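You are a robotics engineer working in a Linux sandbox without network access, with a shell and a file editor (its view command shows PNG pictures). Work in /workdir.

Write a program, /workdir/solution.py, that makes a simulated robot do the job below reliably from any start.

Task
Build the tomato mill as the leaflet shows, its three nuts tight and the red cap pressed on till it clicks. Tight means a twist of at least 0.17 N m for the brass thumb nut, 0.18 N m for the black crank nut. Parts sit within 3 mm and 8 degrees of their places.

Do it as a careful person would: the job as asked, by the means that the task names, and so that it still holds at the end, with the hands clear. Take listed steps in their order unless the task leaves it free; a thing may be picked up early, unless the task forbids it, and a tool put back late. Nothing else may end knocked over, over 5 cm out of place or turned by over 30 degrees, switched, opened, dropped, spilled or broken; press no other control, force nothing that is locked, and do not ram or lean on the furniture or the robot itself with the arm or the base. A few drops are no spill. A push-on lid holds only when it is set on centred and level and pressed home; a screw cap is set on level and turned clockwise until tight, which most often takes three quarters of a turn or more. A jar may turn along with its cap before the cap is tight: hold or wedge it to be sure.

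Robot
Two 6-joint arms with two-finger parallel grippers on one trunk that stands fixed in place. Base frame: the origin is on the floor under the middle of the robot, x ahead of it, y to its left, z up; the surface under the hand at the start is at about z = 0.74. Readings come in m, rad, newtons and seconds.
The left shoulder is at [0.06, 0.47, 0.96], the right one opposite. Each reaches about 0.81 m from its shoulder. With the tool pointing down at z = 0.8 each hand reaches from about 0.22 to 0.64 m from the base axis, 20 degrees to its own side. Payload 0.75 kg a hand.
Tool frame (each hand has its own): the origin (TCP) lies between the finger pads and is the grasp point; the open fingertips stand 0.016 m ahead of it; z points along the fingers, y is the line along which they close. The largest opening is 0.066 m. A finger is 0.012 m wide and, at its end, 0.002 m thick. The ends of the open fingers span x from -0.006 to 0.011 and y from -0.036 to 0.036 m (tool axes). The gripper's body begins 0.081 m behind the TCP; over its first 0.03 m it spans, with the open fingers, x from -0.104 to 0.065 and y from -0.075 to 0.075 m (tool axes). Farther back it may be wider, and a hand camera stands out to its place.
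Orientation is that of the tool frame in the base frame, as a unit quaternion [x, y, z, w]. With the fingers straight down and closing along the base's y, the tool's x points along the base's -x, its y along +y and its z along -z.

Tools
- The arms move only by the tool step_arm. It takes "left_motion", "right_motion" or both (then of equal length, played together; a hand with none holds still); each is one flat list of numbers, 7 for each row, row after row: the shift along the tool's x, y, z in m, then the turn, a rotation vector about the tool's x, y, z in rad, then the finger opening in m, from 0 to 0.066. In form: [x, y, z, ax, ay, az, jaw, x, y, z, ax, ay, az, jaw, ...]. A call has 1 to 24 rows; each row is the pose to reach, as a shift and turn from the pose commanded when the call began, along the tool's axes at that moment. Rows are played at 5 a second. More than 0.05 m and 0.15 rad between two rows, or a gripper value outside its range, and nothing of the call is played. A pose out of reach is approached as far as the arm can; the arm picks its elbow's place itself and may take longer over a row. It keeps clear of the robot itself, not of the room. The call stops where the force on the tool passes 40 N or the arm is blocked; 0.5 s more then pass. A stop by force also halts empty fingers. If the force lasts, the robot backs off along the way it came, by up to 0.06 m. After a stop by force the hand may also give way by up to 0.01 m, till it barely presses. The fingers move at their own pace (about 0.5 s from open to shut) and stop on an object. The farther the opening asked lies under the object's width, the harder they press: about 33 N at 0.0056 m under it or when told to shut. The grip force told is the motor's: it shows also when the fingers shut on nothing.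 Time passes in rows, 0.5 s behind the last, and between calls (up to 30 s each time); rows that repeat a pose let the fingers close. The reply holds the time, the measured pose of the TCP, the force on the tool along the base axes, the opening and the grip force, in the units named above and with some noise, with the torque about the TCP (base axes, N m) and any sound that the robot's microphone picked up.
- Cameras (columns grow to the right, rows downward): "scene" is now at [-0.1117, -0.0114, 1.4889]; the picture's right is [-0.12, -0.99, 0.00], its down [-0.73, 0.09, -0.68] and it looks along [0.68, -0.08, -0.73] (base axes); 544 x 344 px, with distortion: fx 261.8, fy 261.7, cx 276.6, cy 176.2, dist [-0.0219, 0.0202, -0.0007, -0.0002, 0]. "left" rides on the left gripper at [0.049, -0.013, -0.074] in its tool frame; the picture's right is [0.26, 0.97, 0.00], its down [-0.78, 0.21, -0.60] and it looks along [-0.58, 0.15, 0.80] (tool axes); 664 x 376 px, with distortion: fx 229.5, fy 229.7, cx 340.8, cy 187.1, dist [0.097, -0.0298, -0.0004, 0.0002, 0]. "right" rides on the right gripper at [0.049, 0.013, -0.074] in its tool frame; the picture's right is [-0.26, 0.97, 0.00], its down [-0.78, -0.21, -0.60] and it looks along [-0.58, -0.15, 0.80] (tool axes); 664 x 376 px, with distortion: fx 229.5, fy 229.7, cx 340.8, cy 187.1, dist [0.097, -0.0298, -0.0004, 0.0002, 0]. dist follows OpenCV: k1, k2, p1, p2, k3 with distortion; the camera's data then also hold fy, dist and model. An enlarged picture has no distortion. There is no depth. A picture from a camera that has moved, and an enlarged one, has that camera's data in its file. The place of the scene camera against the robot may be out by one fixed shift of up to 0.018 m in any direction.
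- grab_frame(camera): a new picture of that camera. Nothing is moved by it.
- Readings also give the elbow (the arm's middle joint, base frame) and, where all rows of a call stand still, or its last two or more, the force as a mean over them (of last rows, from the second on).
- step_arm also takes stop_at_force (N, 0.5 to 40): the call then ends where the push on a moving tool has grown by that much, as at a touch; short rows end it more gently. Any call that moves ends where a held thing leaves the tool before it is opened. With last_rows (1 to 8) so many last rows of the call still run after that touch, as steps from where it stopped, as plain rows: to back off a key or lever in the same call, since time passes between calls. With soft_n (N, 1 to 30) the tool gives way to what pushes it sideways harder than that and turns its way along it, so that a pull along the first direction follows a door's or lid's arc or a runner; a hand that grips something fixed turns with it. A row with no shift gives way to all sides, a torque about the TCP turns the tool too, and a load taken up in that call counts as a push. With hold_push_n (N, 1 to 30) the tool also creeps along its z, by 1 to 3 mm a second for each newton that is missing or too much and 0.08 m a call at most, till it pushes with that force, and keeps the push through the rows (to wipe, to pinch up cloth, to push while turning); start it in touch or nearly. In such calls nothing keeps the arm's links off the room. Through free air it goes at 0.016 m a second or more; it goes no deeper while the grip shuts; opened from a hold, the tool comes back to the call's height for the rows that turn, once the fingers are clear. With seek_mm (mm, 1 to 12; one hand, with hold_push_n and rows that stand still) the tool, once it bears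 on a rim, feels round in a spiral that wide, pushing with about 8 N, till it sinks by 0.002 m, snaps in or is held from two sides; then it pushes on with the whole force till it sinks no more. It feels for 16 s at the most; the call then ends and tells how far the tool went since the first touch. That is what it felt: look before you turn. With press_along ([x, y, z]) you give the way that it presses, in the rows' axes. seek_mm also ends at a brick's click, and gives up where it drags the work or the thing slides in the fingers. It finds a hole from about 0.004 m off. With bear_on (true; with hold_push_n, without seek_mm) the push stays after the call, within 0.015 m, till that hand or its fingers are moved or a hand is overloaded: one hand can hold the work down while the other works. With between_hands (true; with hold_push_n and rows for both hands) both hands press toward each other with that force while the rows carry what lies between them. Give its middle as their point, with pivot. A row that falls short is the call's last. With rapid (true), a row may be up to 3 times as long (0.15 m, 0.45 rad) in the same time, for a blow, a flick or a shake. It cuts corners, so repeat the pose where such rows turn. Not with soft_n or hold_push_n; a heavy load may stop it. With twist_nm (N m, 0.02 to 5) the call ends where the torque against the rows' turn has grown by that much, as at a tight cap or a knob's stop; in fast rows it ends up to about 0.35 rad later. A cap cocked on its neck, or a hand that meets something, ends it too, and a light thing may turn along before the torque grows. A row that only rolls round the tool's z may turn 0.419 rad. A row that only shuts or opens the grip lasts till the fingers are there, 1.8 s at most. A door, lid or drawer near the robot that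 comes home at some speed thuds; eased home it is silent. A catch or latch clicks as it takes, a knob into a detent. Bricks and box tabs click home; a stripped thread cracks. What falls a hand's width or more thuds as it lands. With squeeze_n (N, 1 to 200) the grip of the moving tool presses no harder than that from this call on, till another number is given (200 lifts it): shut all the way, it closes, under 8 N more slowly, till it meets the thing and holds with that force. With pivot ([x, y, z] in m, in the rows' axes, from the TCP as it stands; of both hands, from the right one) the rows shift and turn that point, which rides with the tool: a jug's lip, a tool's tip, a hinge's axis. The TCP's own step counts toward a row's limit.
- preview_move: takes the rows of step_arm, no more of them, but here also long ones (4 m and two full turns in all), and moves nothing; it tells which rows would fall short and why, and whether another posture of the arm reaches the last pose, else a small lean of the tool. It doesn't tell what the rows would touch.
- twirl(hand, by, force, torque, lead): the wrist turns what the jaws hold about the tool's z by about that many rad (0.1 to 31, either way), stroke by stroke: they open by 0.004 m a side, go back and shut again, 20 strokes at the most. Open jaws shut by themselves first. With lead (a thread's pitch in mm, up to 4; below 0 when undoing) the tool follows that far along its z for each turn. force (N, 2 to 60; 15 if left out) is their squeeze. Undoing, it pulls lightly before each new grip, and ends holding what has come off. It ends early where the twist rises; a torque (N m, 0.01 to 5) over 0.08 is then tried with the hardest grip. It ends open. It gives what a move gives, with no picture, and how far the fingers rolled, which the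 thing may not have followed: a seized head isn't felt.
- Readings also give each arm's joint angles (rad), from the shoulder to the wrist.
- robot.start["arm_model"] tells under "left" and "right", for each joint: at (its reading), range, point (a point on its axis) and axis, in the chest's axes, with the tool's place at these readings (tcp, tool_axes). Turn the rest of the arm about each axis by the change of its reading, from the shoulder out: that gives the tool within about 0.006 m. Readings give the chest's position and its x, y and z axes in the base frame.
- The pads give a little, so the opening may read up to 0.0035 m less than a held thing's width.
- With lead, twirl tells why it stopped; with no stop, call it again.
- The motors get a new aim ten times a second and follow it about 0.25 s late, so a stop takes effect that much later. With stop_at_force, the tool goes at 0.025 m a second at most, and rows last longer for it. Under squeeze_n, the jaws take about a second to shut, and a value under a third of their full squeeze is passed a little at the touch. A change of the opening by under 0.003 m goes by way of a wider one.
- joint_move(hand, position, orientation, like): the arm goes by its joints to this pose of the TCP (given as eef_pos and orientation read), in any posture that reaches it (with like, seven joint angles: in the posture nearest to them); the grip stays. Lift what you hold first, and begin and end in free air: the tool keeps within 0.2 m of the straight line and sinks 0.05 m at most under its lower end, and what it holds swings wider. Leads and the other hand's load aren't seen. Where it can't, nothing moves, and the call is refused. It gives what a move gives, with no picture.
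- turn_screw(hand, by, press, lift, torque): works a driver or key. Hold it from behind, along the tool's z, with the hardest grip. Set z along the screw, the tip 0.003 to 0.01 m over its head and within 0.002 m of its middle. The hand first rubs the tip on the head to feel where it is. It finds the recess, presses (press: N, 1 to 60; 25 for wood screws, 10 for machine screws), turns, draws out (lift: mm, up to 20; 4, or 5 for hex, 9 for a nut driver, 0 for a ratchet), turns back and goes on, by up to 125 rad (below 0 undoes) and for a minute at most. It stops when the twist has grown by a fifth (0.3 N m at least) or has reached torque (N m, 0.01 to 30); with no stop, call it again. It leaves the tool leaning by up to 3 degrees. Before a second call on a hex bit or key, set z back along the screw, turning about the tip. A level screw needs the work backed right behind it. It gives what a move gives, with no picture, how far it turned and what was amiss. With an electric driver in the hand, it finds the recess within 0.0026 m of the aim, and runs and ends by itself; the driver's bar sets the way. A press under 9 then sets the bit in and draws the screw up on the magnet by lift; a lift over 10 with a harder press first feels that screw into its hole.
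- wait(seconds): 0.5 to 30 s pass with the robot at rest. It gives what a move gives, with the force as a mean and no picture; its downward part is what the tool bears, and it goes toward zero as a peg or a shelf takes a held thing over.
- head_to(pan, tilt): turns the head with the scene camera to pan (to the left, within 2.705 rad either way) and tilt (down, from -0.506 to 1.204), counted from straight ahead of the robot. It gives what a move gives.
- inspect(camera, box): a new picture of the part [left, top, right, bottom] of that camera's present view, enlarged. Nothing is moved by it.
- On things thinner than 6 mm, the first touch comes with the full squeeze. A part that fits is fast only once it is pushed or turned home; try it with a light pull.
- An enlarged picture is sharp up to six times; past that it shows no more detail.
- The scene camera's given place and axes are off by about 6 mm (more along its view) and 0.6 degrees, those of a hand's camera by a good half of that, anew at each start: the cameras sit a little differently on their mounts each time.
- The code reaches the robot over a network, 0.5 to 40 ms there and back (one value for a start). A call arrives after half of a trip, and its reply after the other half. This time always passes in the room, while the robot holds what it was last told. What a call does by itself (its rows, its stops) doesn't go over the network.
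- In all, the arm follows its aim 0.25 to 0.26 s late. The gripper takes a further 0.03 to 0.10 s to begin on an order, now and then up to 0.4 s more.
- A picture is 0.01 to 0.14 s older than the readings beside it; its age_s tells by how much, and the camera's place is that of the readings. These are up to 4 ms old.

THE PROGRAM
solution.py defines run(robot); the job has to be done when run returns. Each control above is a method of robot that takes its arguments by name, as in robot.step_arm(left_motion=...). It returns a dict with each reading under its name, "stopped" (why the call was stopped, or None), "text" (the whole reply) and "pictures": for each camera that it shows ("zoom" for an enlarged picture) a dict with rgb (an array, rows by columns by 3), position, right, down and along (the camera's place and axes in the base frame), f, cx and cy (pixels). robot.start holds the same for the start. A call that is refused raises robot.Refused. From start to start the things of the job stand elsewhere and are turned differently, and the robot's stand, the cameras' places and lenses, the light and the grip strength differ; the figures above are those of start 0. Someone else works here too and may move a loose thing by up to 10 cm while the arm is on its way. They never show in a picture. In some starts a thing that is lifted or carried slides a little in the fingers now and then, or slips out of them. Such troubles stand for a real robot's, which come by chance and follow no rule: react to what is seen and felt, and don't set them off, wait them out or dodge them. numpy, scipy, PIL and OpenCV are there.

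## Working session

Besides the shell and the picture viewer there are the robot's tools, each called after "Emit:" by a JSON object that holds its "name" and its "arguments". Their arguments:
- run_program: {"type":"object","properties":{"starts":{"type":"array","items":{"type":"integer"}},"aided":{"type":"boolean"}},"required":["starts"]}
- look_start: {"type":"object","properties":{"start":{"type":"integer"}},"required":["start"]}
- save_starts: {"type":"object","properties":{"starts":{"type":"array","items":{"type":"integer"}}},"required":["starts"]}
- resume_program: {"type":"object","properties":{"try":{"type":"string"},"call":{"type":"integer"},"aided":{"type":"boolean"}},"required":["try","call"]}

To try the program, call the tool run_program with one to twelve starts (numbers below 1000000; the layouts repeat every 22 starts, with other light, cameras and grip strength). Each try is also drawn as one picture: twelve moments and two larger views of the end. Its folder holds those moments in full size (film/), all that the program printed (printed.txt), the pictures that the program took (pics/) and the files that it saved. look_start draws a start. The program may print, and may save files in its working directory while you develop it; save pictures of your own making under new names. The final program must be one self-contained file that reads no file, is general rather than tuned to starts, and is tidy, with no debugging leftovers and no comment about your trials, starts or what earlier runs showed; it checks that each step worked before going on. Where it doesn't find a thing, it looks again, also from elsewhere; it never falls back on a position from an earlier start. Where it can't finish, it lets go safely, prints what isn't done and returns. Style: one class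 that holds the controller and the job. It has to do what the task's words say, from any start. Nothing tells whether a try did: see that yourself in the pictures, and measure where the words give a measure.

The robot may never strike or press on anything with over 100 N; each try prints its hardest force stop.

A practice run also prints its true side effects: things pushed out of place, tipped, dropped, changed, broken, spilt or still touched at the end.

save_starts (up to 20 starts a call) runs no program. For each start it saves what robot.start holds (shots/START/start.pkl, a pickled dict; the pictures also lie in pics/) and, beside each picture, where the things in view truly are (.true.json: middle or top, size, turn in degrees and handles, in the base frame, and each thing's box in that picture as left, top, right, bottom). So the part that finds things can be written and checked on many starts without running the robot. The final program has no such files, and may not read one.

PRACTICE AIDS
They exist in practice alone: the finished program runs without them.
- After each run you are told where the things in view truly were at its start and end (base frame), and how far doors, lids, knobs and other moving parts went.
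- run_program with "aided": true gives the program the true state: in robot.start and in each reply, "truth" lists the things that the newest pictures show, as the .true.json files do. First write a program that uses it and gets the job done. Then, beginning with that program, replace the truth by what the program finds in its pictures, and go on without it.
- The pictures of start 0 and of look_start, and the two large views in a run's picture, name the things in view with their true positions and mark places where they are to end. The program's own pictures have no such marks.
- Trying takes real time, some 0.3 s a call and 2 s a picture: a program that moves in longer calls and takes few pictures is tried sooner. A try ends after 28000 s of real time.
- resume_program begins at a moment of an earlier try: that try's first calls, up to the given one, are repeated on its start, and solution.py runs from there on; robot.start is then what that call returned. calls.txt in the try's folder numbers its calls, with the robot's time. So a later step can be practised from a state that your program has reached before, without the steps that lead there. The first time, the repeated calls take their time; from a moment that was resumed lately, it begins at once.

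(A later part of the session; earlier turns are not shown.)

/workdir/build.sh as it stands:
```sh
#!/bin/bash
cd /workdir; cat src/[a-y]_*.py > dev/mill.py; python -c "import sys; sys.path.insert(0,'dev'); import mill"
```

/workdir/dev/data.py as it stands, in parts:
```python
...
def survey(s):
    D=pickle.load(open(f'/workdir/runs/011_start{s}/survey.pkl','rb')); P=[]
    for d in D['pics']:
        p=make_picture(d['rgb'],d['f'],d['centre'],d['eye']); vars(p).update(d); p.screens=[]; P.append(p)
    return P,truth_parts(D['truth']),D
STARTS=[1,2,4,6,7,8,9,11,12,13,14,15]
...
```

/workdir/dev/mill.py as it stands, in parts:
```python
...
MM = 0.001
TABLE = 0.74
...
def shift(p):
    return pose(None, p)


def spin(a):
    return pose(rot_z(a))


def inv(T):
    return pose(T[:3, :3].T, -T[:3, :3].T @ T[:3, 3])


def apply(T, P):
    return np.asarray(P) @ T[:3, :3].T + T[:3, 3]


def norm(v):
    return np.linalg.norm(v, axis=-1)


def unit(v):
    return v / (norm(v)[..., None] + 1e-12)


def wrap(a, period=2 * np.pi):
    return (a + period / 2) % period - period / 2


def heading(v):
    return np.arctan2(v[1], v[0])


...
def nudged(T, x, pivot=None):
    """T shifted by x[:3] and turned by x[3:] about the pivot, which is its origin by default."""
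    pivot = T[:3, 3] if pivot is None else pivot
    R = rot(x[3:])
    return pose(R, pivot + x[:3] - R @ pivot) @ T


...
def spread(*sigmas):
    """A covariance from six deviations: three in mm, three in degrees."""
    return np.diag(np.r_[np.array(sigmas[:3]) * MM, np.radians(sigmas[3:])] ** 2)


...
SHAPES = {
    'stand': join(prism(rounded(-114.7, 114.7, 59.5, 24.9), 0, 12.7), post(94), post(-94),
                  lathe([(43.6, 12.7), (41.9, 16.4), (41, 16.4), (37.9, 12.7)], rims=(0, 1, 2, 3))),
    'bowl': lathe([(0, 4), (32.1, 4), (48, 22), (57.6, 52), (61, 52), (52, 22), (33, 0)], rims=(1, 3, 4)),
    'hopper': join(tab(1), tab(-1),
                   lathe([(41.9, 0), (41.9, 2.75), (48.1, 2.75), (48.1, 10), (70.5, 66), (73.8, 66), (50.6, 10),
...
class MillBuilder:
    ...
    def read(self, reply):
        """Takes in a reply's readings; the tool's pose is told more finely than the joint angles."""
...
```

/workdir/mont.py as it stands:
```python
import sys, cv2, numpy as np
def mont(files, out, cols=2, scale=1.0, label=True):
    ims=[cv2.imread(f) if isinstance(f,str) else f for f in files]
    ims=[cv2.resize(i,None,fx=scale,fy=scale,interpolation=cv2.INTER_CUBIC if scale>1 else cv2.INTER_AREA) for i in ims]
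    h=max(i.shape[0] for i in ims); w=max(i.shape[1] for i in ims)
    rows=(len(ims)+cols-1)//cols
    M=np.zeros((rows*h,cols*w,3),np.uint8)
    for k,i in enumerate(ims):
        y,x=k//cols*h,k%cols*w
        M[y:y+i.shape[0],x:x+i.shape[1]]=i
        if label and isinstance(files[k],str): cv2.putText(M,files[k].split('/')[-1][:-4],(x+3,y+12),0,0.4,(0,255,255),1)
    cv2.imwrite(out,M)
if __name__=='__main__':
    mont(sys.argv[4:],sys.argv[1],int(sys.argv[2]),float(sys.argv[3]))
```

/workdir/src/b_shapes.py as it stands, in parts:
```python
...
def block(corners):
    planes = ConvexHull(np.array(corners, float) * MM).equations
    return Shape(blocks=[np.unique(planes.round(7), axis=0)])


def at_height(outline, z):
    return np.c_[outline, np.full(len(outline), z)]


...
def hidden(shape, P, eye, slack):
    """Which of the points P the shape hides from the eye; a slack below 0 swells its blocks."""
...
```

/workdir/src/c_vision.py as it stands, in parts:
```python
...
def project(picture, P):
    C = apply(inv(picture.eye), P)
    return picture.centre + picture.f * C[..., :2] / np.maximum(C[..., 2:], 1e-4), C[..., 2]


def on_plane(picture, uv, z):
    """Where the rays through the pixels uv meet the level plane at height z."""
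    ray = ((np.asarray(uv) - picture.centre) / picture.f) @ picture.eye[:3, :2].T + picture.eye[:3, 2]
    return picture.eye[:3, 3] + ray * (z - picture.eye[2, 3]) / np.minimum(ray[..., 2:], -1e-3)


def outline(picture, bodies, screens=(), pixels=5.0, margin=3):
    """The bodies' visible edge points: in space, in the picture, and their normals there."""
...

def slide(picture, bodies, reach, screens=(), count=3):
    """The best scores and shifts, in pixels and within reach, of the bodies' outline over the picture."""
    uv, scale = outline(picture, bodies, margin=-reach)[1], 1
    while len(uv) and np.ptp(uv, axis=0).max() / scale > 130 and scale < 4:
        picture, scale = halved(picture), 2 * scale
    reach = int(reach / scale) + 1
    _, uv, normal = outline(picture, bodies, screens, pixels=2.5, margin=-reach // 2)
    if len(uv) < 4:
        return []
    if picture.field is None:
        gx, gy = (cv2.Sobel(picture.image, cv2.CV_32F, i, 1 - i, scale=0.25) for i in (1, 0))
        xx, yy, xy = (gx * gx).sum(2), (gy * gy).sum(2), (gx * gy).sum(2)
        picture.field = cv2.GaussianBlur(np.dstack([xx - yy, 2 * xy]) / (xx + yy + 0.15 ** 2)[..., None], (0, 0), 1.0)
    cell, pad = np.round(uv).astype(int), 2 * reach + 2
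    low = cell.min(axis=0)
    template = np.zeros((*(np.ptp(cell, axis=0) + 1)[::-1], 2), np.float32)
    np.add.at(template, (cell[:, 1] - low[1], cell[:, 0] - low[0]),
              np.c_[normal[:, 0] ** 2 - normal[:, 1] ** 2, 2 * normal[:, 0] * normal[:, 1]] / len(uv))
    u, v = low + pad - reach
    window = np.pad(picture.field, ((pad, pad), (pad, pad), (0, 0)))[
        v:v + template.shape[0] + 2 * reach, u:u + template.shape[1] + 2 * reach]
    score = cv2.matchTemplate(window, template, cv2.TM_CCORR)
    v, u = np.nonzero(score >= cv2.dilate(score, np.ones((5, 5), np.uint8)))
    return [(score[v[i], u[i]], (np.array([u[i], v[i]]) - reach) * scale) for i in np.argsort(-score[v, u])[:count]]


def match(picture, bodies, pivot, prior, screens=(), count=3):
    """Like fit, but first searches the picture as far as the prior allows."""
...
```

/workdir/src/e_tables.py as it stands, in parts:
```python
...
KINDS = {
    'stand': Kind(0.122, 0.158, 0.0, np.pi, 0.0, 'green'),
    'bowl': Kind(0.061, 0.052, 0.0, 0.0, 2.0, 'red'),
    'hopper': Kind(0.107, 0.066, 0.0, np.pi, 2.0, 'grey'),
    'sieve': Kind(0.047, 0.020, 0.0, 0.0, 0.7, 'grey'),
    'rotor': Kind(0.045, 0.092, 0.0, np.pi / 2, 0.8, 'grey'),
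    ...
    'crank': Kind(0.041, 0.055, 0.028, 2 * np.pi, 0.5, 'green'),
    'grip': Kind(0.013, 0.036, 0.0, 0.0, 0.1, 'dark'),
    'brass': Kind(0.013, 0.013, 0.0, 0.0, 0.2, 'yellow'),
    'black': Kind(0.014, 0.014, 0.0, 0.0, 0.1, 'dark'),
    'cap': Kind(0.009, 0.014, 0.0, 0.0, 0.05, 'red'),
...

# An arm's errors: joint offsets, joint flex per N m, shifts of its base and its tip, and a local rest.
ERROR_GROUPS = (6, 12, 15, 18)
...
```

```bash
cd /workdir; python - <<'EOF'
s=open('src/e_tables.py').read()
s=s.replace("0.036, 0.0, 0.0, 0.1, 'dark'","0.036, 0.0, 0.0, 0.1, 'brown'").replace("0.014, 0.0, 0.0, 0.1, 'dark'","0.014, 0.0, 0.0, 0.1, 'black'")
s=s.replace("""# An arm's errors""","""# Ranges of redness, blueness and brightness, as logarithms against the table's wood.
COLOURS = {
    'green': ((-9, -0.25), (-9, 9), (-9, 9)),
    'red': ((0.36, 9), (-0.05, 9), (-9, 9)),
    'yellow': ((-0.1, 0.4), (-9, -0.38), (-9, 9)),
    'grey': ((-0.25, -0.02), (0.09, 9), (-0.9, 0.15)),
    'brown': ((0.1, 0.6), (-0.4, 0.2), (-9, -0.85)),
    'black': ((-0.25, 0.08), (0.05, 9), (-9, -0.65)),
    'white': ((-0.25, -0.04), (0.12, 9), (-0.35, 9)),
}
TABLE_AREA = np.array([[0.19, -0.72], [0.76, 0.68]])

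# An arm's errors""")
open('src/e_tables.py','w').write(s)
EOF
cat > src/f_find.py <<'EOF'
# ---------------------------------------------------------------- finding things on the table

def ground(picture, stride=1):
    """The point of the table's plane behind each pixel."""
    v, u = np.indices(picture.size[::-1])[:, ::stride, ::stride]
    return on_plane(picture, np.dstack([u, v]), TABLE)


def over_table(P):
    return np.all((P[..., :2] > TABLE_AREA[0]) & (P[..., :2] < TABLE_AREA[1]), axis=-1)


def covered(picture, bodies):
    """The pixels in and right beside the bodies."""
    P = ground(picture, 3)
    mask = np.zeros(P.shape[:2], bool)
    for shape, T in bodies:
        mask |= hidden(shape, apply(inv(T), P.reshape(-1, 3) - MM * Z), apply(inv(T), picture.eye[:3, 3]),
                       -MM).reshape(mask.shape)
    mask = cv2.dilate(mask.astype(np.uint8), np.ones((3, 3), np.uint8))
    return cv2.resize(mask, None, fx=3, fy=3, interpolation=cv2.INTER_NEAREST)[:picture.size[1], :picture.size[0]] > 0


def sort_colours(picture):
    """Gives a picture a mask for each colour, and one of the table's pixels that nothing known explains."""
    picture.unexplained = over_table(ground(picture)) & ~covered(picture, picture.screens)
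    log = np.log(cv2.GaussianBlur(picture.rgb.astype(np.float32), (0, 0), 1.0) + 8)
    log -= np.median(log[picture.unexplained], axis=0) if picture.unexplained.any() else 0
    tints = (log[..., 0] - log[..., 1], log[..., 2] - log[..., 1], log[..., 1])
    picture.colours = {name: np.all([(low < tint) & (tint < high) for tint, (low, high) in zip(tints, ranges)], axis=0)
                       for name, ranges in COLOURS.items()}


def patches(pictures, kind):
    """Places where a part's colour gathers, the strongest first."""
    found = []
    for picture in pictures:
        scale = picture.f / project(picture, on_plane(picture, picture.size / 2, TABLE))[1]
        mask = (picture.colours[kind.colour] & picture.unexplained).astype(np.float32)
        density = cv2.GaussianBlur(cv2.pyrDown(mask), (0, 0), max(1.5, 0.22 * kind.radius * scale))
        for v, u in np.argwhere((density > 0.025) & (density >= cv2.dilate(density, np.ones((5, 5), np.uint8)))):
            uv = 2.0 * np.array([u, v])
            room = min(*uv, *(picture.size - uv)) / (kind.radius * scale + 10)
            found.append((density[v, u] * min(room, 1), picture, on_plane(picture, uv, TABLE + 0.015)))
    return sorted(found, key=lambda patch: -patch[0])


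def sweep(picture, shape, kind, point, rest):
    """The best pose near a point, and its score, for a part that lies on the table in the given way."""
    period = kind.turn if rest[2, 2] > 0.99 else 2 * np.pi
    best = 0.0, None
    reach = int((0.6 * kind.radius + 0.5 * min(kind.height, 0.05) + 0.006) * picture.f / project(picture, point)[1])
    for yaw in np.arange(0, period, 0.12 if kind.radius > 0.1 else 0.2) if period else [0.0]:
        T = shift([*point[:2], TABLE]) @ spin(yaw) @ rest @ shift(-kind.middle * X)
        for score, by in slide(picture, [(shape, T)], min(reach, 120), picture.screens, 1):
            if score > best[0]:
                middle = np.r_[point[:2], TABLE + kind.height / 3]
                best = score, shift(on_plane(picture, project(picture, middle)[0] + by, middle[2]) - middle) @ T
    return best


def spot(pictures, name, rest=np.eye(4)):
    """Looks for a kind of part in colour-sorted pictures; gives its pose, the picture and a score, or None."""
    shape, kind = SHAPES[name], KINDS[name]
    tried, best = [], None
    for _, picture, point in patches(pictures, kind):
        if len(tried) == 8 or any(norm(point - other) < 0.4 * kind.radius + 0.004 for other in tried):
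            continue
        tried.append(point)
        T = sweep(picture, shape, kind, point, rest)[1]
        if T is None:
            continue
        for prior in spread(8, 8, 0.3, 0.3, 0.3, 6), spread(3, 3, 0.3, 0.3, 0.3, 3):
            T = nudged(T, match(picture, [(shape, T)], T[:3, 3], prior, picture.screens, 1).move)
        score = max([score for score, _ in slide(picture, [(shape, T)], 1, picture.screens, 1)], default=0.0)
        whole = len(outline(picture, [(shape, T)], margin=-1000)[0])
        score *= min(1.0, 1.3 * len(outline(picture, [(shape, T)], picture.screens)[0]) / max(whole, 1))
        if best is None or score > best[2]:
            best = T, picture, score
        if score > 0.5:
            break
    return best


def leaflet_block(picture):
    """The standing leaflet as an obstacle: a slab behind the lower edge of the white patch at the back."""
    P = ground(picture)
    white = picture.colours['white'] & (P[..., 0] > 0.62) & (P[..., 0] < 1.1) & (np.abs(P[..., 1]) < 0.75)
    white = cv2.morphologyEx(white.astype(np.uint8), cv2.MORPH_CLOSE, np.ones((5, 5), np.uint8))
    count, labels, stats, _ = cv2.connectedComponentsWithStats(cv2.morphologyEx(white, cv2.MORPH_OPEN, np.ones((7, 7))))
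    ends = np.array([[0.71, -0.7], [0.71, 0.7]])
    if count > 1:
        sheet = labels == 1 + stats[1:, cv2.CC_STAT_AREA].argmax()
        hull = cv2.convexHull(P[sheet][:, :2].astype(np.float32))[:, 0]
        hull = cv2.approxPolyDP(hull, 0.012, True)[:, 0]
        sides = [np.array(side) for side in zip(hull, np.roll(hull, 1, axis=0)) if abs(side[0][1] - side[1][1]) > 0.2]
        ends = min(sides, key=lambda side: side[:, 0].mean(), default=ends)
    along = unit(ends[1] - ends[0])
    ends = ends + np.outer([-0.02, 0.02], along)
    corners = np.vstack([ends - [0.005, 0], ends + [0.1, 0]]) / MM
    return block(np.vstack([at_height(corners, TABLE / MM), at_height(corners, TABLE / MM + 280)]))


EOF
./build.sh
cat > dev/u3.py <<'EOF'
from data import *
import time
ORDER=['stand','bowl','hopper','bridge','sieve','crank','rotor','brass','brass','grip','black','cap']
for s in STARTS:
    P,tp,D=survey(s); t0=time.process_time(); pics=P[1:4]; line=''
    for p in P[:4]: sort_colours(p)
    res=[]
    for n in ORDER:
        r=spot(pics,n)
        if r is None: line+=f' {n}:NONE'; continue
        T,p,sc=r; c=[G for k,G in tp if k==n]
        if c:
            G=min(c,key=lambda G:norm(G[:3,3]-T[:3,3])); e=norm(G[:3,3]-T[:3,3])*1000; dy=np.degrees(wrap(heading(G[:,0])-heading(T[:,0]),KINDS[n].turn)) if KINDS[n].turn else 0
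        else: e=dy=-1
        line+=f' {n[:3]}:{sc:.2f}/{e:.0f}'+(f'/{dy:.0f}' if dy else '')
        for p in pics: p.unexplained&=~covered(p,[(SHAPES[n],T)])
    B=leaflet_block(P[0]).blocks[0]; f=B[B[:,0]<-0.9][0]
    lf=[t for t in D['truth'] if 'leaf' in t['name']]
    print(s,line,'%.1fs'%(time.process_time()-t0),'wall',f[[1,3]],np.sort(B[abs(B[:,1])>0.9][:,3]*-np.sign(B[abs(B[:,1])>0.9][:,1])),[(t['centre'][:2],t['yaw'],t['size']) for t in lf])
EOF
python dev/u3.py
```

```text
1  sta:0.63/17/1 bow:0.72/18 hop:0.63/14/-0 bri:0.72/13/-0 sie:0.59/20 cra:0.64/19/0 rot:0.44/20/-1 bra:0.66/21 bra:0.68/23 gri:0.78/23 bla:0.66/23 cap:0.76/23 2.7s wall [0.02 0.74] [-0.23  0.23] []
2  sta:0.63/19/1 bow:0.73/24 hop:0.61/15/0 bri:0.73/17/1 sie:0.54/31 cra:0.57/20/0 rot:0.46/23/1 bra:0.77/20 bra:0.65/22 gri:0.74/31 bla:0.68/17 cap:0.71/24 2.6s wall [-0.    0.69] [-0.33  0.13] []
4  sta:0.62/13/1 bow:0.69/11 hop:0.63/17/1 bri:0.74/13/0 sie:0.60/10 cra:0.46/14/-1 rot:0.55/9/0 bra:0.74/10 bra:0.66/17 gri:0.82/14 bla:0.71/17 cap:0.75/-1/-1 2.8s wall [0.08 0.63] [-0.18  0.28] []
6  sta:0.58/18/-0 bow:0.70/17 hop:0.65/12/1 bri:0.64/9/1 sie:0.53/24 cra:0.59/20/-0 rot:0.47/21/0 bra:0.75/12 bra:0.73/16 gri:0.25/781 bla:0.67/19 cap:0.75/19 2.9s wall [0.02 0.73] [-0.39  0.08] []
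7  sta:0.61/17/-2 bow:0.73/7 hop:0.60/27/-1 bri:0.71/13/-1 sie:0.60/5 cra:0.65/21/-1 rot:0.53/10/-1 bra:0.75/18 bra:0.66/11 gri:0.79/13 bla:0.66/34 cap:0.75/28 2.1s wall [-0.13  0.66] [-0.32  0.14] []
8  sta:0.64/9/1 bow:0.75/6 hop:0.68/8/0 bri:0.78/2/1 sie:0.60/9 cra:0.68/11/1 rot:0.51/5/-0 bra:0.81/5 bra:0.66/11 gri:0.80/8 bla:0.72/14 cap:0.77/6 1.8s wall [-0.    0.72] [-0.16  0.3 ] []
9  sta:0.62/13/0 bow:0.74/14 hop:0.66/13/0 bri:0.71/12/-0 sie:0.58/15 cra:0.37/46/-179 rot:0.49/16/-1 bra:0.74/15 bra:0.79/12 gri:0.78/18 bla:0.71/16 cap:0.73/18 2.4s wall [-0.    0.74] [-0.15  0.31] []
11  sta:0.63/4/0 bow:0.69/11 hop:0.64/2/0 bri:0.77/3/0 sie:0.55/14 cra:0.63/11/1 rot:0.50/11/-1 bra:0.81/8 bra:0.77/6 gri:0.24/899 bla:0.69/5 cap:0.73/6 2.4s wall [-0.   0.7] [-0.27  0.2 ] []
12  sta:0.65/12/0 bow:0.76/13 hop:0.62/12/-0 bri:0.60/12/0 sie:0.60/17 cra:0.65/12/-1 rot:0.46/16/-1 bra:0.74/16 bra:0.71/13 gri:0.77/12 bla:0.79/11 cap:0.76/12 2.4s wall [-0.1   0.66] [-0.27  0.19] []
13  sta:0.62/10/-0 bow:0.75/9 hop:0.65/9/0 bri:0.75/8/-0 sie:0.57/10 cra:0.61/10/-0 rot:0.51/10/-0 bra:0.67/10 bra:0.74/10 gri:0.81/9 bla:0.70/10 cap:0.73/9 2.0s wall [-0.    0.72] [-0.15  0.31] []
14  sta:0.65/20/-1 bow:0.74/15 hop:0.57/26/-16 bri:0.72/20/-1 sie:0.57/15 cra:0.67/26/-0 rot:0.50/18/-1 bra:0.66/21 bra:0.66/31 gri:0.79/24 bla:0.71/27 cap:0.77/23 2.8s wall [0.05 0.76] [-0.07  0.36] []
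15  sta:0.59/4/0 bow:0.69/7 hop:0.62/11/-0 bri:0.68/2/0 sie:0.60/6 cra:0.63/8/1 rot:0.48/6/0 bra:0.75/7 bra:0.68/10 gri:0.76/8 bla:0.70/14 cap:0.73/7 2.3s wall [0.03 0.75] [-0.18  0.09] []
```

```bash
cd /workdir; grep -h -A12 '"tomato mill leaflet' shots/2/pics/*.true.json | tr -d ' \n' | head -c 400; echo; python - <<'EOF'
s=open('src/c_vision.py').read()
old=s[s.index("    if picture.field is None:"):s.index("    cell, pad =")]
s=s.replace(old,"")
s=s.replace("def slide(",'''def directions(picture):
    """The picture's edge directions as doubled angles, saturating with contrast."""
    if picture.field is None:
        gx, gy = (cv2.Sobel(picture.image, cv2.CV_32F, i, 1 - i, scale=0.25) for i in (1, 0))
        xx, yy, xy = (gx * gx).sum(2), (gy * gy).sum(2), (gx * gy).sum(2)
        picture.field = cv2.GaussianBlur(np.dstack([xx - yy, 2 * xy]) / (xx + yy + 0.15 ** 2)[..., None], (0, 0), 1.0)
    return picture.field


def doubled(normal):
    return np.c_[normal[:, 0] ** 2 - normal[:, 1] ** 2, 2 * normal[:, 0] * normal[:, 1]]


def agreement(picture, bodies, screens=()):
    """How well the picture's edges run along the bodies' outline, from -1 to 1."""
    _, uv, normal = outline(picture, bodies, screens, pixels=2.5)
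    u, v = np.round(uv).astype(int).T
    return float((directions(picture)[v, u] * doubled(normal)).sum() / max(len(uv), 8))


def slide(''')
s=s.replace("""    np.add.at(template, (cell[:, 1] - low[1], cell[:, 0] - low[0]),
              np.c_[normal[:, 0] ** 2 - normal[:, 1] ** 2, 2 * normal[:, 0] * normal[:, 1]] / len(uv))""","""    np.add.at(template, (cell[:, 1] - low[1], cell[:, 0] - low[0]), doubled(normal) / len(uv))""")
s=s.replace("np.pad(picture.field,","np.pad(directions(picture),")
open('src/c_vision.py','w').write(s)
s=open('src/f_find.py').read()
s=s.replace("""        density = cv2.GaussianBlur(cv2.pyrDown(mask), (0, 0), max(1.5, 0.22 * kind.radius * scale))
""","""        width = max(1.5, 0.22 * kind.radius * scale)
        density, around = (cv2.GaussianBlur(cv2.pyrDown(mask), (0, 0), k * width) for k in (1, 2.5))
        density -= around * (2.0 if kind.radius < 0.02 else 0.0)
""")
s=s.replace("""        for prior in spread(8, 8, 0.3, 0.3, 0.3, 6), spread(3, 3, 0.3, 0.3, 0.3, 3):
            T = nudged(T, match(picture, [(shape, T)], T[:3, 3], prior, picture.screens, 1).move)
        score = max([score for score, _ in slide(picture, [(shape, T)], 1, picture.screens, 1)], default=0.0)
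""","""        for prior in spread(8, 8, 0.3, 0.3, 0.3, 6), spread(3, 3, 0.3, 0.3, 0.3, 3):
            T = max((nudged(T, np.r_[0, 0, 0, 0, 0, a]) for a in np.arange(-16, 17) * 0.035 if kind.turn or not a),
                    key=lambda turned: agreement(picture, [(shape, turned)], picture.screens))
            T = nudged(T, match(picture, [(shape, T)], T[:3, 3], prior, picture.screens, 1).move)
        score = agreement(picture, [(shape, T)], picture.screens)
""")
s=s.replace("len(tried) == 8","len(tried) == 10")
open('src/f_find.py','w').write(s)
EOF
./build.sh; python dev/u3.py | cut -c1-190
```

```text
{"time_s":0.0,"things":[{"name":"tomatomillstand","centre":[0.456,-0.065,0.819],"size":[0.23,0.12,0.158],"yaw":93.0,"tilt":0,"foot_top_z":[0.74,0.898],"box":[-11,-8,222,111]},{"name":"saucebowl","centre":[0.356,0.148,0.766],"size":[0.122,0.119,0.053],"yaw":-85.0,"tilt":0,"foot_top_z":[0.74,0.793],"box":[232,-11,357,98]},{"name":"millhopper","centre":[0.392,-0.422,0.773],"size":[0.212,0.148,0.066],
1  sta:0.71/17/1 bow:0.71/18 hop:0.66/14/-0 bri:0.78/13/-0 sie:0.59/20 cra:0.64/19/0 rot:0.44/20/-1 bra:0.68/23 bra:0.66/21 gri:0.78/23 bla:0.66/23 cap:0.76/23 4.2s wall [0.02 0.74] [-0.23  
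2  sta:0.70/19/1 bow:0.71/24 hop:0.65/15/1 bri:0.81/17/1 sie:0.54/31 cra:0.57/20/0 rot:0.46/23/1 bra:0.65/22 bra:0.77/20 gri:0.74/31 bla:0.68/17 cap:0.70/24 4.1s wall [-0.    0.69] [-0.33  0
4  sta:0.70/13/1 bow:0.69/11 hop:0.66/17/1 bri:0.80/13/0 sie:0.60/10 cra:0.46/14/-1 rot:0.55/9/0 bra:0.66/17 bra:0.76/10 gri:0.81/14 bla:0.71/17 cap:0.75/-1/-1 3.5s wall [0.08 0.63] [-0.18  
6  sta:0.66/18/-0 bow:0.68/17 hop:0.67/12/1 bri:0.70/9/1 sie:0.53/24 cra:0.59/20/-0 rot:0.47/21/0 bra:0.76/12 bra:0.71/15 gri:0.80/12 bla:0.67/19 cap:0.74/19 4.1s wall [0.02 0.73] [-0.39  0.
7  sta:0.69/17/-2 bow:0.73/7 hop:0.59/27/-1 bri:0.78/13/-1 sie:0.60/5 cra:0.65/21/-1 rot:0.53/10/-1 bra:0.64/11 bra:0.75/18 gri:0.78/13 bla:0.66/34 cap:0.75/28 2.8s wall [-0.13  0.66] [-0.32
8  sta:0.71/9/1 bow:0.75/6 hop:0.72/8/0 bri:0.85/2/1 sie:0.60/9 cra:0.68/11/1 rot:0.51/5/-0 bra:0.66/11 bra:0.81/5 gri:0.80/8 bla:0.72/14 cap:0.77/6 2.5s wall [-0.    0.72] [-0.16  0.3 ] []
9  sta:0.70/13/0 bow:0.74/14 hop:0.71/13/0 bri:0.77/12/-0 sie:0.58/15 cra:0.40/46/-179 rot:0.52/16/-1 bra:0.79/12 bra:0.74/15 gri:0.77/18 bla:0.71/16 cap:0.73/18 2.3s wall [-0.    0.74] [-0.
11  sta:0.71/4/0 bow:0.68/11 hop:0.65/2/0 bri:0.82/3/0 sie:0.55/14 cra:0.63/11/1 rot:0.50/11/-1 bra:0.77/6 bra:0.81/8 gri:0.80/5 bla:0.69/5 cap:0.73/6 2.9s wall [-0.   0.7] [-0.27  0.2 ] []
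12  sta:0.75/12/0 bow:0.76/13 hop:0.69/12/-0 bri:0.74/12/0 sie:0.60/17 cra:0.65/12/-1 rot:0.46/16/-1 bra:0.71/13 bra:0.74/16 gri:0.78/13 bla:0.78/11 cap:0.76/12 3.1s wall [-0.1   0.66] [-0.2
13  sta:0.72/10/-0 bow:0.75/9 hop:0.69/9/0 bri:0.82/8/-0 sie:0.57/10 cra:0.61/10/-0 rot:0.51/10/-0 bra:0.67/10 bra:0.74/10 gri:0.81/9 bla:0.71/10 cap:0.72/9 2.2s wall [-0.    0.72] [-0.15  0
14  sta:0.73/20/-1 bow:0.74/15 hop:0.71/26/-0 bri:0.79/20/-1 sie:0.57/15 cra:0.68/26/-0 rot:0.50/18/-1 bra:0.66/21 bra:0.66/31 gri:0.79/24 bla:0.71/27 cap:0.77/23 3.2s wall [0.05 0.76] [-0.0
15  sta:0.60/4/0 bow:0.67/7 hop:0.64/11/-0 bri:0.73/2/0 sie:0.60/6 cra:0.63/8/1 rot:0.49/6/0 bra:0.68/10 bra:0.75/7 gri:0.77/7 bla:0.70/14 cap:0.73/7 2.1s wall [0.03 0.75] [-0.18  0.09] []
```

```bash
cd /workdir; ls; ls src dev; cat build.sh; wc -l src/*.py; cat src/a_geometry.py src/b_shapes.py
```

```text
build.sh
dev
mont.py
pics
runs
shots
solution.py
src
start0
v
dev:
006_start0.pkl
006_start10.pkl
006_start3.pkl
006_start8.pkl
007_start16.pkl
007_start18.pkl
__pycache__
ba.py
ctl.py
data.py
dims.json
drv.py
kin.py
logs.py
mill.py
shapes.py
t1.py
t2.py
t3.py
t4.py
t5.py
t6.py
t7.py
u1.py
u2.py
u3.py
vis.py

src:
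a_geometry.py
b_shapes.py
c_vision.py
e_tables.py
f_find.py
g_class.py
#!/bin/bash
cd /workdir; cat src/[a-y]_*.py > dev/mill.py; python -c "import sys; sys.path.insert(0,'dev'); import mill"
  190 src/a_geometry.py
  172 src/b_shapes.py
  151 src/c_vision.py
   56 src/e_tables.py
  107 src/f_find.py
  206 src/g_class.py
  882 total
"""Builds the tomato mill with two soft arms, guided by the head camera and the hand cameras.

All poses are 4 x 4 matrices in the base frame unless their name says otherwise. The head camera
finds the parts; every later picture refines one Kalman filter over the parts' poses and the
errors of the arms' readings. Each part is fetched by a planned grasp, measured in the fingers,
lowered into its seat and looked at again before the next step begins.
"""
from collections import namedtuple
from itertools import product
from types import SimpleNamespace

import cv2
import numpy as np
from scipy.spatial import ConvexHull
from scipy.spatial.transform import Rotation

MM = 0.001
TABLE = 0.74
X, Y, Z = np.eye(3)


# ---------------------------------------------------------------- poses

def rot_x(a):
    c, s = np.cos(a), np.sin(a)
    return np.array([[1.0, 0, 0], [0, c, -s], [0, s, c]])


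def rot_y(a):
    c, s = np.cos(a), np.sin(a)
    return np.array([[c, 0, s], [0, 1.0, 0], [-s, 0, c]])


def rot_z(a):
    c, s = np.cos(a), np.sin(a)
    return np.array([[c, -s, 0], [s, c, 0], [0, 0, 1.0]])


def rot(vector):
    return cv2.Rodrigues(np.array(vector, float))[0]


def rotvec(R):
    return Rotation.from_matrix(R).as_rotvec()


def pose(R=None, p=(0, 0, 0)):
    T = np.eye(4)
    if R is not None:
        T[:3, :3] = R
    T[:3, 3] = p
    return T


def shift(p):
    return pose(None, p)


def spin(a):
    return pose(rot_z(a))


def inv(T):
    return pose(T[:3, :3].T, -T[:3, :3].T @ T[:3, 3])


def apply(T, P):
    return np.asarray(P) @ T[:3, :3].T + T[:3, 3]


def norm(v):
    return np.linalg.norm(v, axis=-1)


def unit(v):
    return v / (norm(v)[..., None] + 1e-12)


def wrap(a, period=2 * np.pi):
    return (a + period / 2) % period - period / 2


def heading(v):
    return np.arctan2(v[1], v[0])


def angle(u, v):
    return np.arccos(np.clip(unit(u) @ unit(v), -1, 1))


def twist(A, B):
    """The shift of the origin and the turn that lead from pose A to pose B."""
    return np.r_[B[:3, 3] - A[:3, 3], rotvec(B[:3, :3] @ A[:3, :3].T)]


def nudged(T, x, pivot=None):
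    """T shifted by x[:3] and turned by x[3:] about the pivot, which is its origin by default."""
    pivot = T[:3, 3] if pivot is None else pivot
    R = rot(x[3:])
    return pose(R, pivot + x[:3] - R @ pivot) @ T


def lever(source, target):
    """Turns a small move about the point source into the same move about the point target."""
    A = np.eye(6)
    A[:3, 3:] = np.cross(np.eye(3), target - source).T
    return A


def spread(*sigmas):
    """A covariance from six deviations: three in mm, three in degrees."""
    return np.diag(np.r_[np.array(sigmas[:3]) * MM, np.radians(sigmas[3:])] ** 2)


# ---------------------------------------------------------------- the arms

SIDE = {'left': -1.0, 'right': 1.0}
UPPER_ARM, FOREARM, HAND = np.array([0.05955, 0, 0.3]), 0.3, 0.1997
STRAIGHT = heading(UPPER_ARM[::-2])
JOINT_LOW = np.array([-0.9, -1.6, STRAIGHT + 0.4, -2.2, 0.2, -2.95])
JOINT_HIGH = np.array([2.2, 1.2, 2.75, 2.2, 2.12, 2.95])
OPEN = 0.066


def shoulder(hand):
    return np.array([0.06, -0.47 * SIDE[hand], 0.96])


def chain(hand, q):
    """The tool's pose, and the axis and a point on the axis of each joint."""
    s, base = SIDE[hand], shoulder(hand)
    waist = rot_z(s * q[0])
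    elbow = base + waist @ rot_y(q[1]) @ UPPER_ARM
    forearm = waist @ rot_y(q[1] + q[2])
    wrist = elbow + forearm[:, 2] * FOREARM
    rolled = forearm @ rot_z(s * q[3])
    R = rolled @ rot_y(q[4]) @ rot_z(s * q[5])
    axes = np.array([s * Z, waist[:, 1], waist[:, 1], s * forearm[:, 2], rolled[:, 1], s * R[:, 2]])
    return pose(R, wrist + R[:, 2] * HAND), axes, np.array([base, base, elbow, wrist, wrist, wrist])


def forward(hand, q):
    return chain(hand, q)[0]


def jacobian(hand, q):
    T, axes, points = chain(hand, q)
    return np.vstack([np.cross(axes, T[:3, 3] - points).T, axes.T])


def inverse(hand, T):
    """The joint angles for a tool pose, with the elbow up; None if it lies out of reach."""
    s, upper = SIDE[hand], np.hypot(UPPER_ARM[0], UPPER_ARM[2])
    wrist = T[:3, 3] - T[:3, 2] * HAND - shoulder(hand)
    cosine = (wrist @ wrist - upper ** 2 - FOREARM ** 2) / (2 * upper * FOREARM)
    if abs(cosine) > 1:
        return None
    bend, waist = np.arccos(cosine), heading(wrist)
    lift = (np.arctan2(np.hypot(wrist[0], wrist[1]), wrist[2])
            - np.arctan2(FOREARM * np.sin(bend), upper + FOREARM * cosine))
    M = (rot_z(waist) @ rot_y(lift + bend)).T @ T[:3, :3]
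    return np.array([s * waist, lift - STRAIGHT, bend + STRAIGHT, s * heading(M[:, 2]),
                     np.arccos(np.clip(M[2, 2], -1, 1)), s * np.arctan2(M[2, 1], -M[2, 0])])


def joint_loads(hand, q, force=np.zeros(3)):
    """The torques on the joints from the arm's own weight and from a force on the tool."""
    T, axes, points = chain(hand, q)
    places = np.array([0.35 * points[1] + 0.65 * points[2], (points[2] + points[3]) / 2,
                       apply(T, [-0.01, 0, -0.105]), T[:3, 3]])
    forces = np.array([-7.8 * Z, -7.4 * Z, -7.6 * Z, force])
    borne = np.arange(6)[:, None] <= np.array([1, 3, 5, 5])
    moments = np.cross(places - points[:, None], forces)
    return np.einsum('jkx,jx,jk->j', moments, axes, borne)


def pointing(hand, p, tilt=0.0, roll=0.0, lean=0.0):
    """A tool pose at p that points down, tilted away from the shoulder and leaning to one side."""
    s = SIDE[hand]
    return pose(rot_z(heading(p - shoulder(hand))) @ rot_x(s * lean) @ rot_y(np.pi - tilt) @ rot_z(s * roll), p)


def camera_mount(hand):
    """The nominal pose of a hand's camera in its tool frame."""
    s = SIDE[hand]
    along = unit(np.array([-0.5770, -0.1528 * s, 0.8023]))
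    down = unit(np.cross(along, [-0.2558 * s, 0.9667, 0]))
    return pose(np.c_[np.cross(down, along), down, along], [0.0485, 0.01285 * s, -0.0734])


# ---------------------------------------------------------------- shapes (built in mm, kept in m)

Shape = namedtuple('Shape', 'curves flanks cones blocks', defaults=([], [], [], []))


def join(*pieces):
    return Shape(*(sum(field, []) for field in zip(*pieces)))


def curve(points, closed=False):
    P = np.array(points, float) * MM
    if closed:
        P = np.vstack([P, P[:1]])
    return Shape(curves=[(P, np.r_[0, np.cumsum(norm(np.diff(P, axis=0)))])])


def circle(r, z, x=0.0):
    a = np.linspace(0, 2 * np.pi, 96, endpoint=False)
    return curve(np.c_[x + r * np.cos(a), r * np.sin(a), np.full(96, z)], True)


def lathe(profile, x=0.0, rims=(), flanks=()):
    """A body of revolution; rims: corners that show as circles; flanks: stretches with an outline."""
    cones = [np.array([x, *a, *b]) * MM for a, b in zip(profile, profile[1:])]
    return join(Shape(cones=cones, flanks=[cones[i] for i in flanks]), *(circle(*profile[i], x) for i in rims))


def block(corners):
    planes = ConvexHull(np.array(corners, float) * MM).equations
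    return Shape(blocks=[np.unique(planes.round(7), axis=0)])


def at_height(outline, z):
    return np.c_[outline, np.full(len(outline), z)]


def prism(outline, z0, z1, foot=False, uprights=False):
    low, top = at_height(outline, z0), at_height(outline, z1)
    return join(block(np.vstack([low, top])), curve(top, True), *[curve(low, True)] * foot,
                *[curve(ends) for ends in zip(low, top)] * uprights)


def oblong(x0, x1, half):
    return np.array([(x1, half), (x0, half), (x0, -half), (x1, -half)], float)


def rounded(x0, x1, half, r):
    return np.array([corner + r * np.array([np.cos(a), np.sin(a)])
                     for i, corner in enumerate(oblong(x0 + r, x1 - r, half - r))
                     for a in np.linspace(0, np.pi / 2, 7) + i * np.pi / 2])


def post(x):
    return lathe([(7.4, 12.7), (7.4, 135), (3, 135), (3, 157), (2, 158), (0, 158)], x, (1, 4), (0, 2))


def tab(s):
    corners = np.array([(74, 11.9), (106.2, 11.9), (106.2, -11.9), (74, -11.9)]) * [s, 1]
    return join(block(np.vstack([at_height(corners, 63.5), at_height(corners, 66)])),
                curve(at_height(corners, 66)), circle(3.7, 66, 94 * s))


def blade(a):
    low = np.array([(12, 0, 0), (44.1, 0, 0)]) @ rot_z(a).T
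    top = at_height(oblong(12, 44.1, 0.9), 20.9) @ rot_z(a + 0.368).T
    return join(block(np.vstack([low, top])), curve(top[[1, 0, 3, 2]]), curve([low[1], (top[0] + top[3]) / 2]))


def nut(r, top, height, knurl):
    return lathe([(0, knurl), (r, knurl), (r, height - 1), (top, height), (3.05, height), (0, height)],
                 rims=(1, 3, 4), flanks=(1,))


def finger(s, opening):
    tip = np.array([(-1, 0.2, 16), (8.6, 0.2, 16), (8.6, 1.85, 16), (-1, 1.85, 16)])
    run = np.array([(-22.5, 6, -44), (20.8, 6, -44), (20.8, 27.8, -44), (-22.5, 27.8, -44)]) - tip
    bulge = np.array([(x, y, z) for x, z in ((21, -48), (28, -57), (30, -62), (29, -69), (20, -73)) for y in (0, 30)])
    body, bulge, edge = ((P + [0, opening / 2 / MM, 0]) * [1, s, 1] for P in (
        np.vstack([tip, tip + 1.4 * run]), bulge, np.vstack([tip[0] + 0.9 * run[0], tip[:3], tip[2] + 0.7 * run[2]])))
    return join(block(body), block(bulge), curve(edge))


def fingers(opening):
    return join(finger(1, opening), finger(-1, opening))


SHAPES = {
    'stand': join(prism(rounded(-114.7, 114.7, 59.5, 24.9), 0, 12.7), post(94), post(-94),
                  lathe([(43.6, 12.7), (41.9, 16.4), (41, 16.4), (37.9, 12.7)], rims=(0, 1, 2, 3))),
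    'bowl': lathe([(0, 4), (32.1, 4), (48, 22), (57.6, 52), (61, 52), (52, 22), (33, 0)], rims=(1, 3, 4)),
    'hopper': join(tab(1), tab(-1),
                   lathe([(41.9, 0), (41.9, 2.75), (48.1, 2.75), (48.1, 10), (70.5, 66), (73.8, 66), (50.6, 10),
                          (50.6, 0), (41.9, 0)], rims=(1, 2, 4, 5), flanks=(5,))),
    'sieve': lathe([(47, 0), (47, 2), (8, 2), (8, 20), (3.8, 20), (0, 20)], rims=(1, 2, 3, 4), flanks=(2,)),
    'rotor': join(lathe([(0, 19), (12.6, 19), (12.6, 24), (5.4, 24), (5.4, 71.9), (0, 71.9)], 0, (2, 4), (1, 3)),
                  prism(oblong(-3.4, 3.4, 3.4), 71.9, 79.8, uprights=True),
                  lathe([(3, 79.8), (3, 91), (2, 92), (0, 92)], rims=(2,), flanks=(0,)),
                  *(blade(k * np.pi / 2) for k in range(4))),
    'bridge': join(prism(oblong(-106.1, 106.1, 12), 0, 9.6, foot=True, uprights=True),
                   circle(6.07, 9.6), circle(3.5, 9.6, 94), circle(3.5, 9.6, -94)),
    'crank': join(prism(rounded(-12, 68, 10.05, 7.6), 0, 8.8, foot=True),
                  curve(at_height(oblong(-3.8, 3.8, 3.8), 8.8), True),
                  lathe([(4.43, 8.8), (4.43, 45.6), (3.1, 45.6), (3.1, 53.9), (2.1, 54.9), (0, 54.9)],
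                        58.3, (0, 1, 4), (0, 2))),
    'grip': lathe([(0, 0), (9.95, 0), (12.4, 9), (12.7, 18), (12.4, 27), (9.95, 36), (5.85, 36), (0, 36)],
                  rims=(1, 5, 6), flanks=(1, 2, 3, 4)),
    'brass': nut(12.43, 11.7, 13, 4.3),
    'black': nut(13.73, 13.5, 14, 4.5),
    'cap': lathe([(0, 0), (8.67, 0), (8.67, 12.85), (8, 14), (0, 14)], rims=(1, 2), flanks=(1,)),
}


def edges(shape, eye, spacing):
    """Points and tangents of a shape's edges and outlines, for an eye in the shape's frame."""
    curves = list(shape.curves)
    for x, r0, z0, r1, z1 in shape.flanks:
        cosine = (r0 + (r1 - r0) * (eye[2] - z0) / (z1 - z0)) / (np.hypot(eye[0] - x, eye[1]) + 1e-9)
        if abs(cosine) < 0.97:
            for a in np.arctan2(eye[1], eye[0] - x) + np.arccos(cosine) * np.array([1, -1]):
                ends = np.array([[x + r * np.cos(a), r * np.sin(a), z] for r, z in ((r0, z0), (r1, z1))])
                curves.append((ends, np.array([0, np.hypot(r1 - r0, z1 - z0)])))
    points, tangents = [], []
    for P, run in curves:
        count = max(int(run[-1] / spacing), 12 if len(P) > 40 else 1)
        at = (np.arange(count) + 0.5) * run[-1] / count
        i = np.searchsorted(run, at) - 1
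        tangents.append(unit(P[i + 1] - P[i]))
        points.append(P[i] + tangents[-1] * (at - run[i])[:, None])
    return np.vstack(points), np.vstack(tangents)


def hidden(shape, P, eye, slack):
    """Which of the points P the shape hides from the eye; a slack below 0 swells its blocks."""
    D = eye - P
    near = 0.8 * MM / norm(D)
    found = np.zeros(len(P), bool)
    with np.errstate(divide='ignore', invalid='ignore'):
        for x, r0, z0, r1, z1 in shape.cones:
            px, py = P[:, 0] - x, P[:, 1]
            if z0 == z1:
                t = (z0 - P[:, 2]) / D[:, 2]
                r = np.hypot(px + t * D[:, 0], py + t * D[:, 1])
                found |= (t > near) & (t < 1) & (r > min(r0, r1)) & (r < max(r0, r1))
                continue
            slope = (r1 - r0) / (z1 - z0)
            r, dr = r0 - 0.05 * MM + slope * (P[:, 2] - z0), slope * D[:, 2]
            a = D[:, 0] ** 2 + D[:, 1] ** 2 - dr ** 2
            b = px * D[:, 0] + py * D[:, 1] - r * dr
            root = np.sqrt(b * b - a * (px * px + py * py - r * r))
            for t in ((-b - root) / a, (-b + root) / a):
                z = P[:, 2] + t * D[:, 2]
                found |= (t > near) & (t < 1) & (z > min(z0, z1)) & (z < max(z0, z1))
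        for planes in shape.blocks:
            rate = D @ planes[:, :3].T
            t = -(P @ planes[:, :3].T + planes[:, 3] + slack) / rate
            enter, leave = np.where(rate < 0, t, 0).max(axis=1), np.where(rate >= 0, t, 1).min(axis=1)
            found |= np.maximum(enter, 0) < np.minimum(leave, 1)
    return found


def distance(shape, P):
    """How far the points P, in the shape's frame, lie from its surface."""
    least = np.full(len(P), np.inf)
    for x, r0, z0, r1, z1 in shape.cones:
        r, z, dr, dz = np.hypot(P[:, 0] - x, P[:, 1]) - r0, P[:, 2] - z0, r1 - r0, z1 - z0
        t = np.clip((r * dr + z * dz) / (dr * dr + dz * dz), 0, 1)
        least = np.minimum(least, np.hypot(r - t * dr, z - t * dz))
    for planes in shape.blocks:
        least = np.minimum(least, (P @ planes[:, :3].T + planes[:, 3]).max(axis=1))
    return least
```

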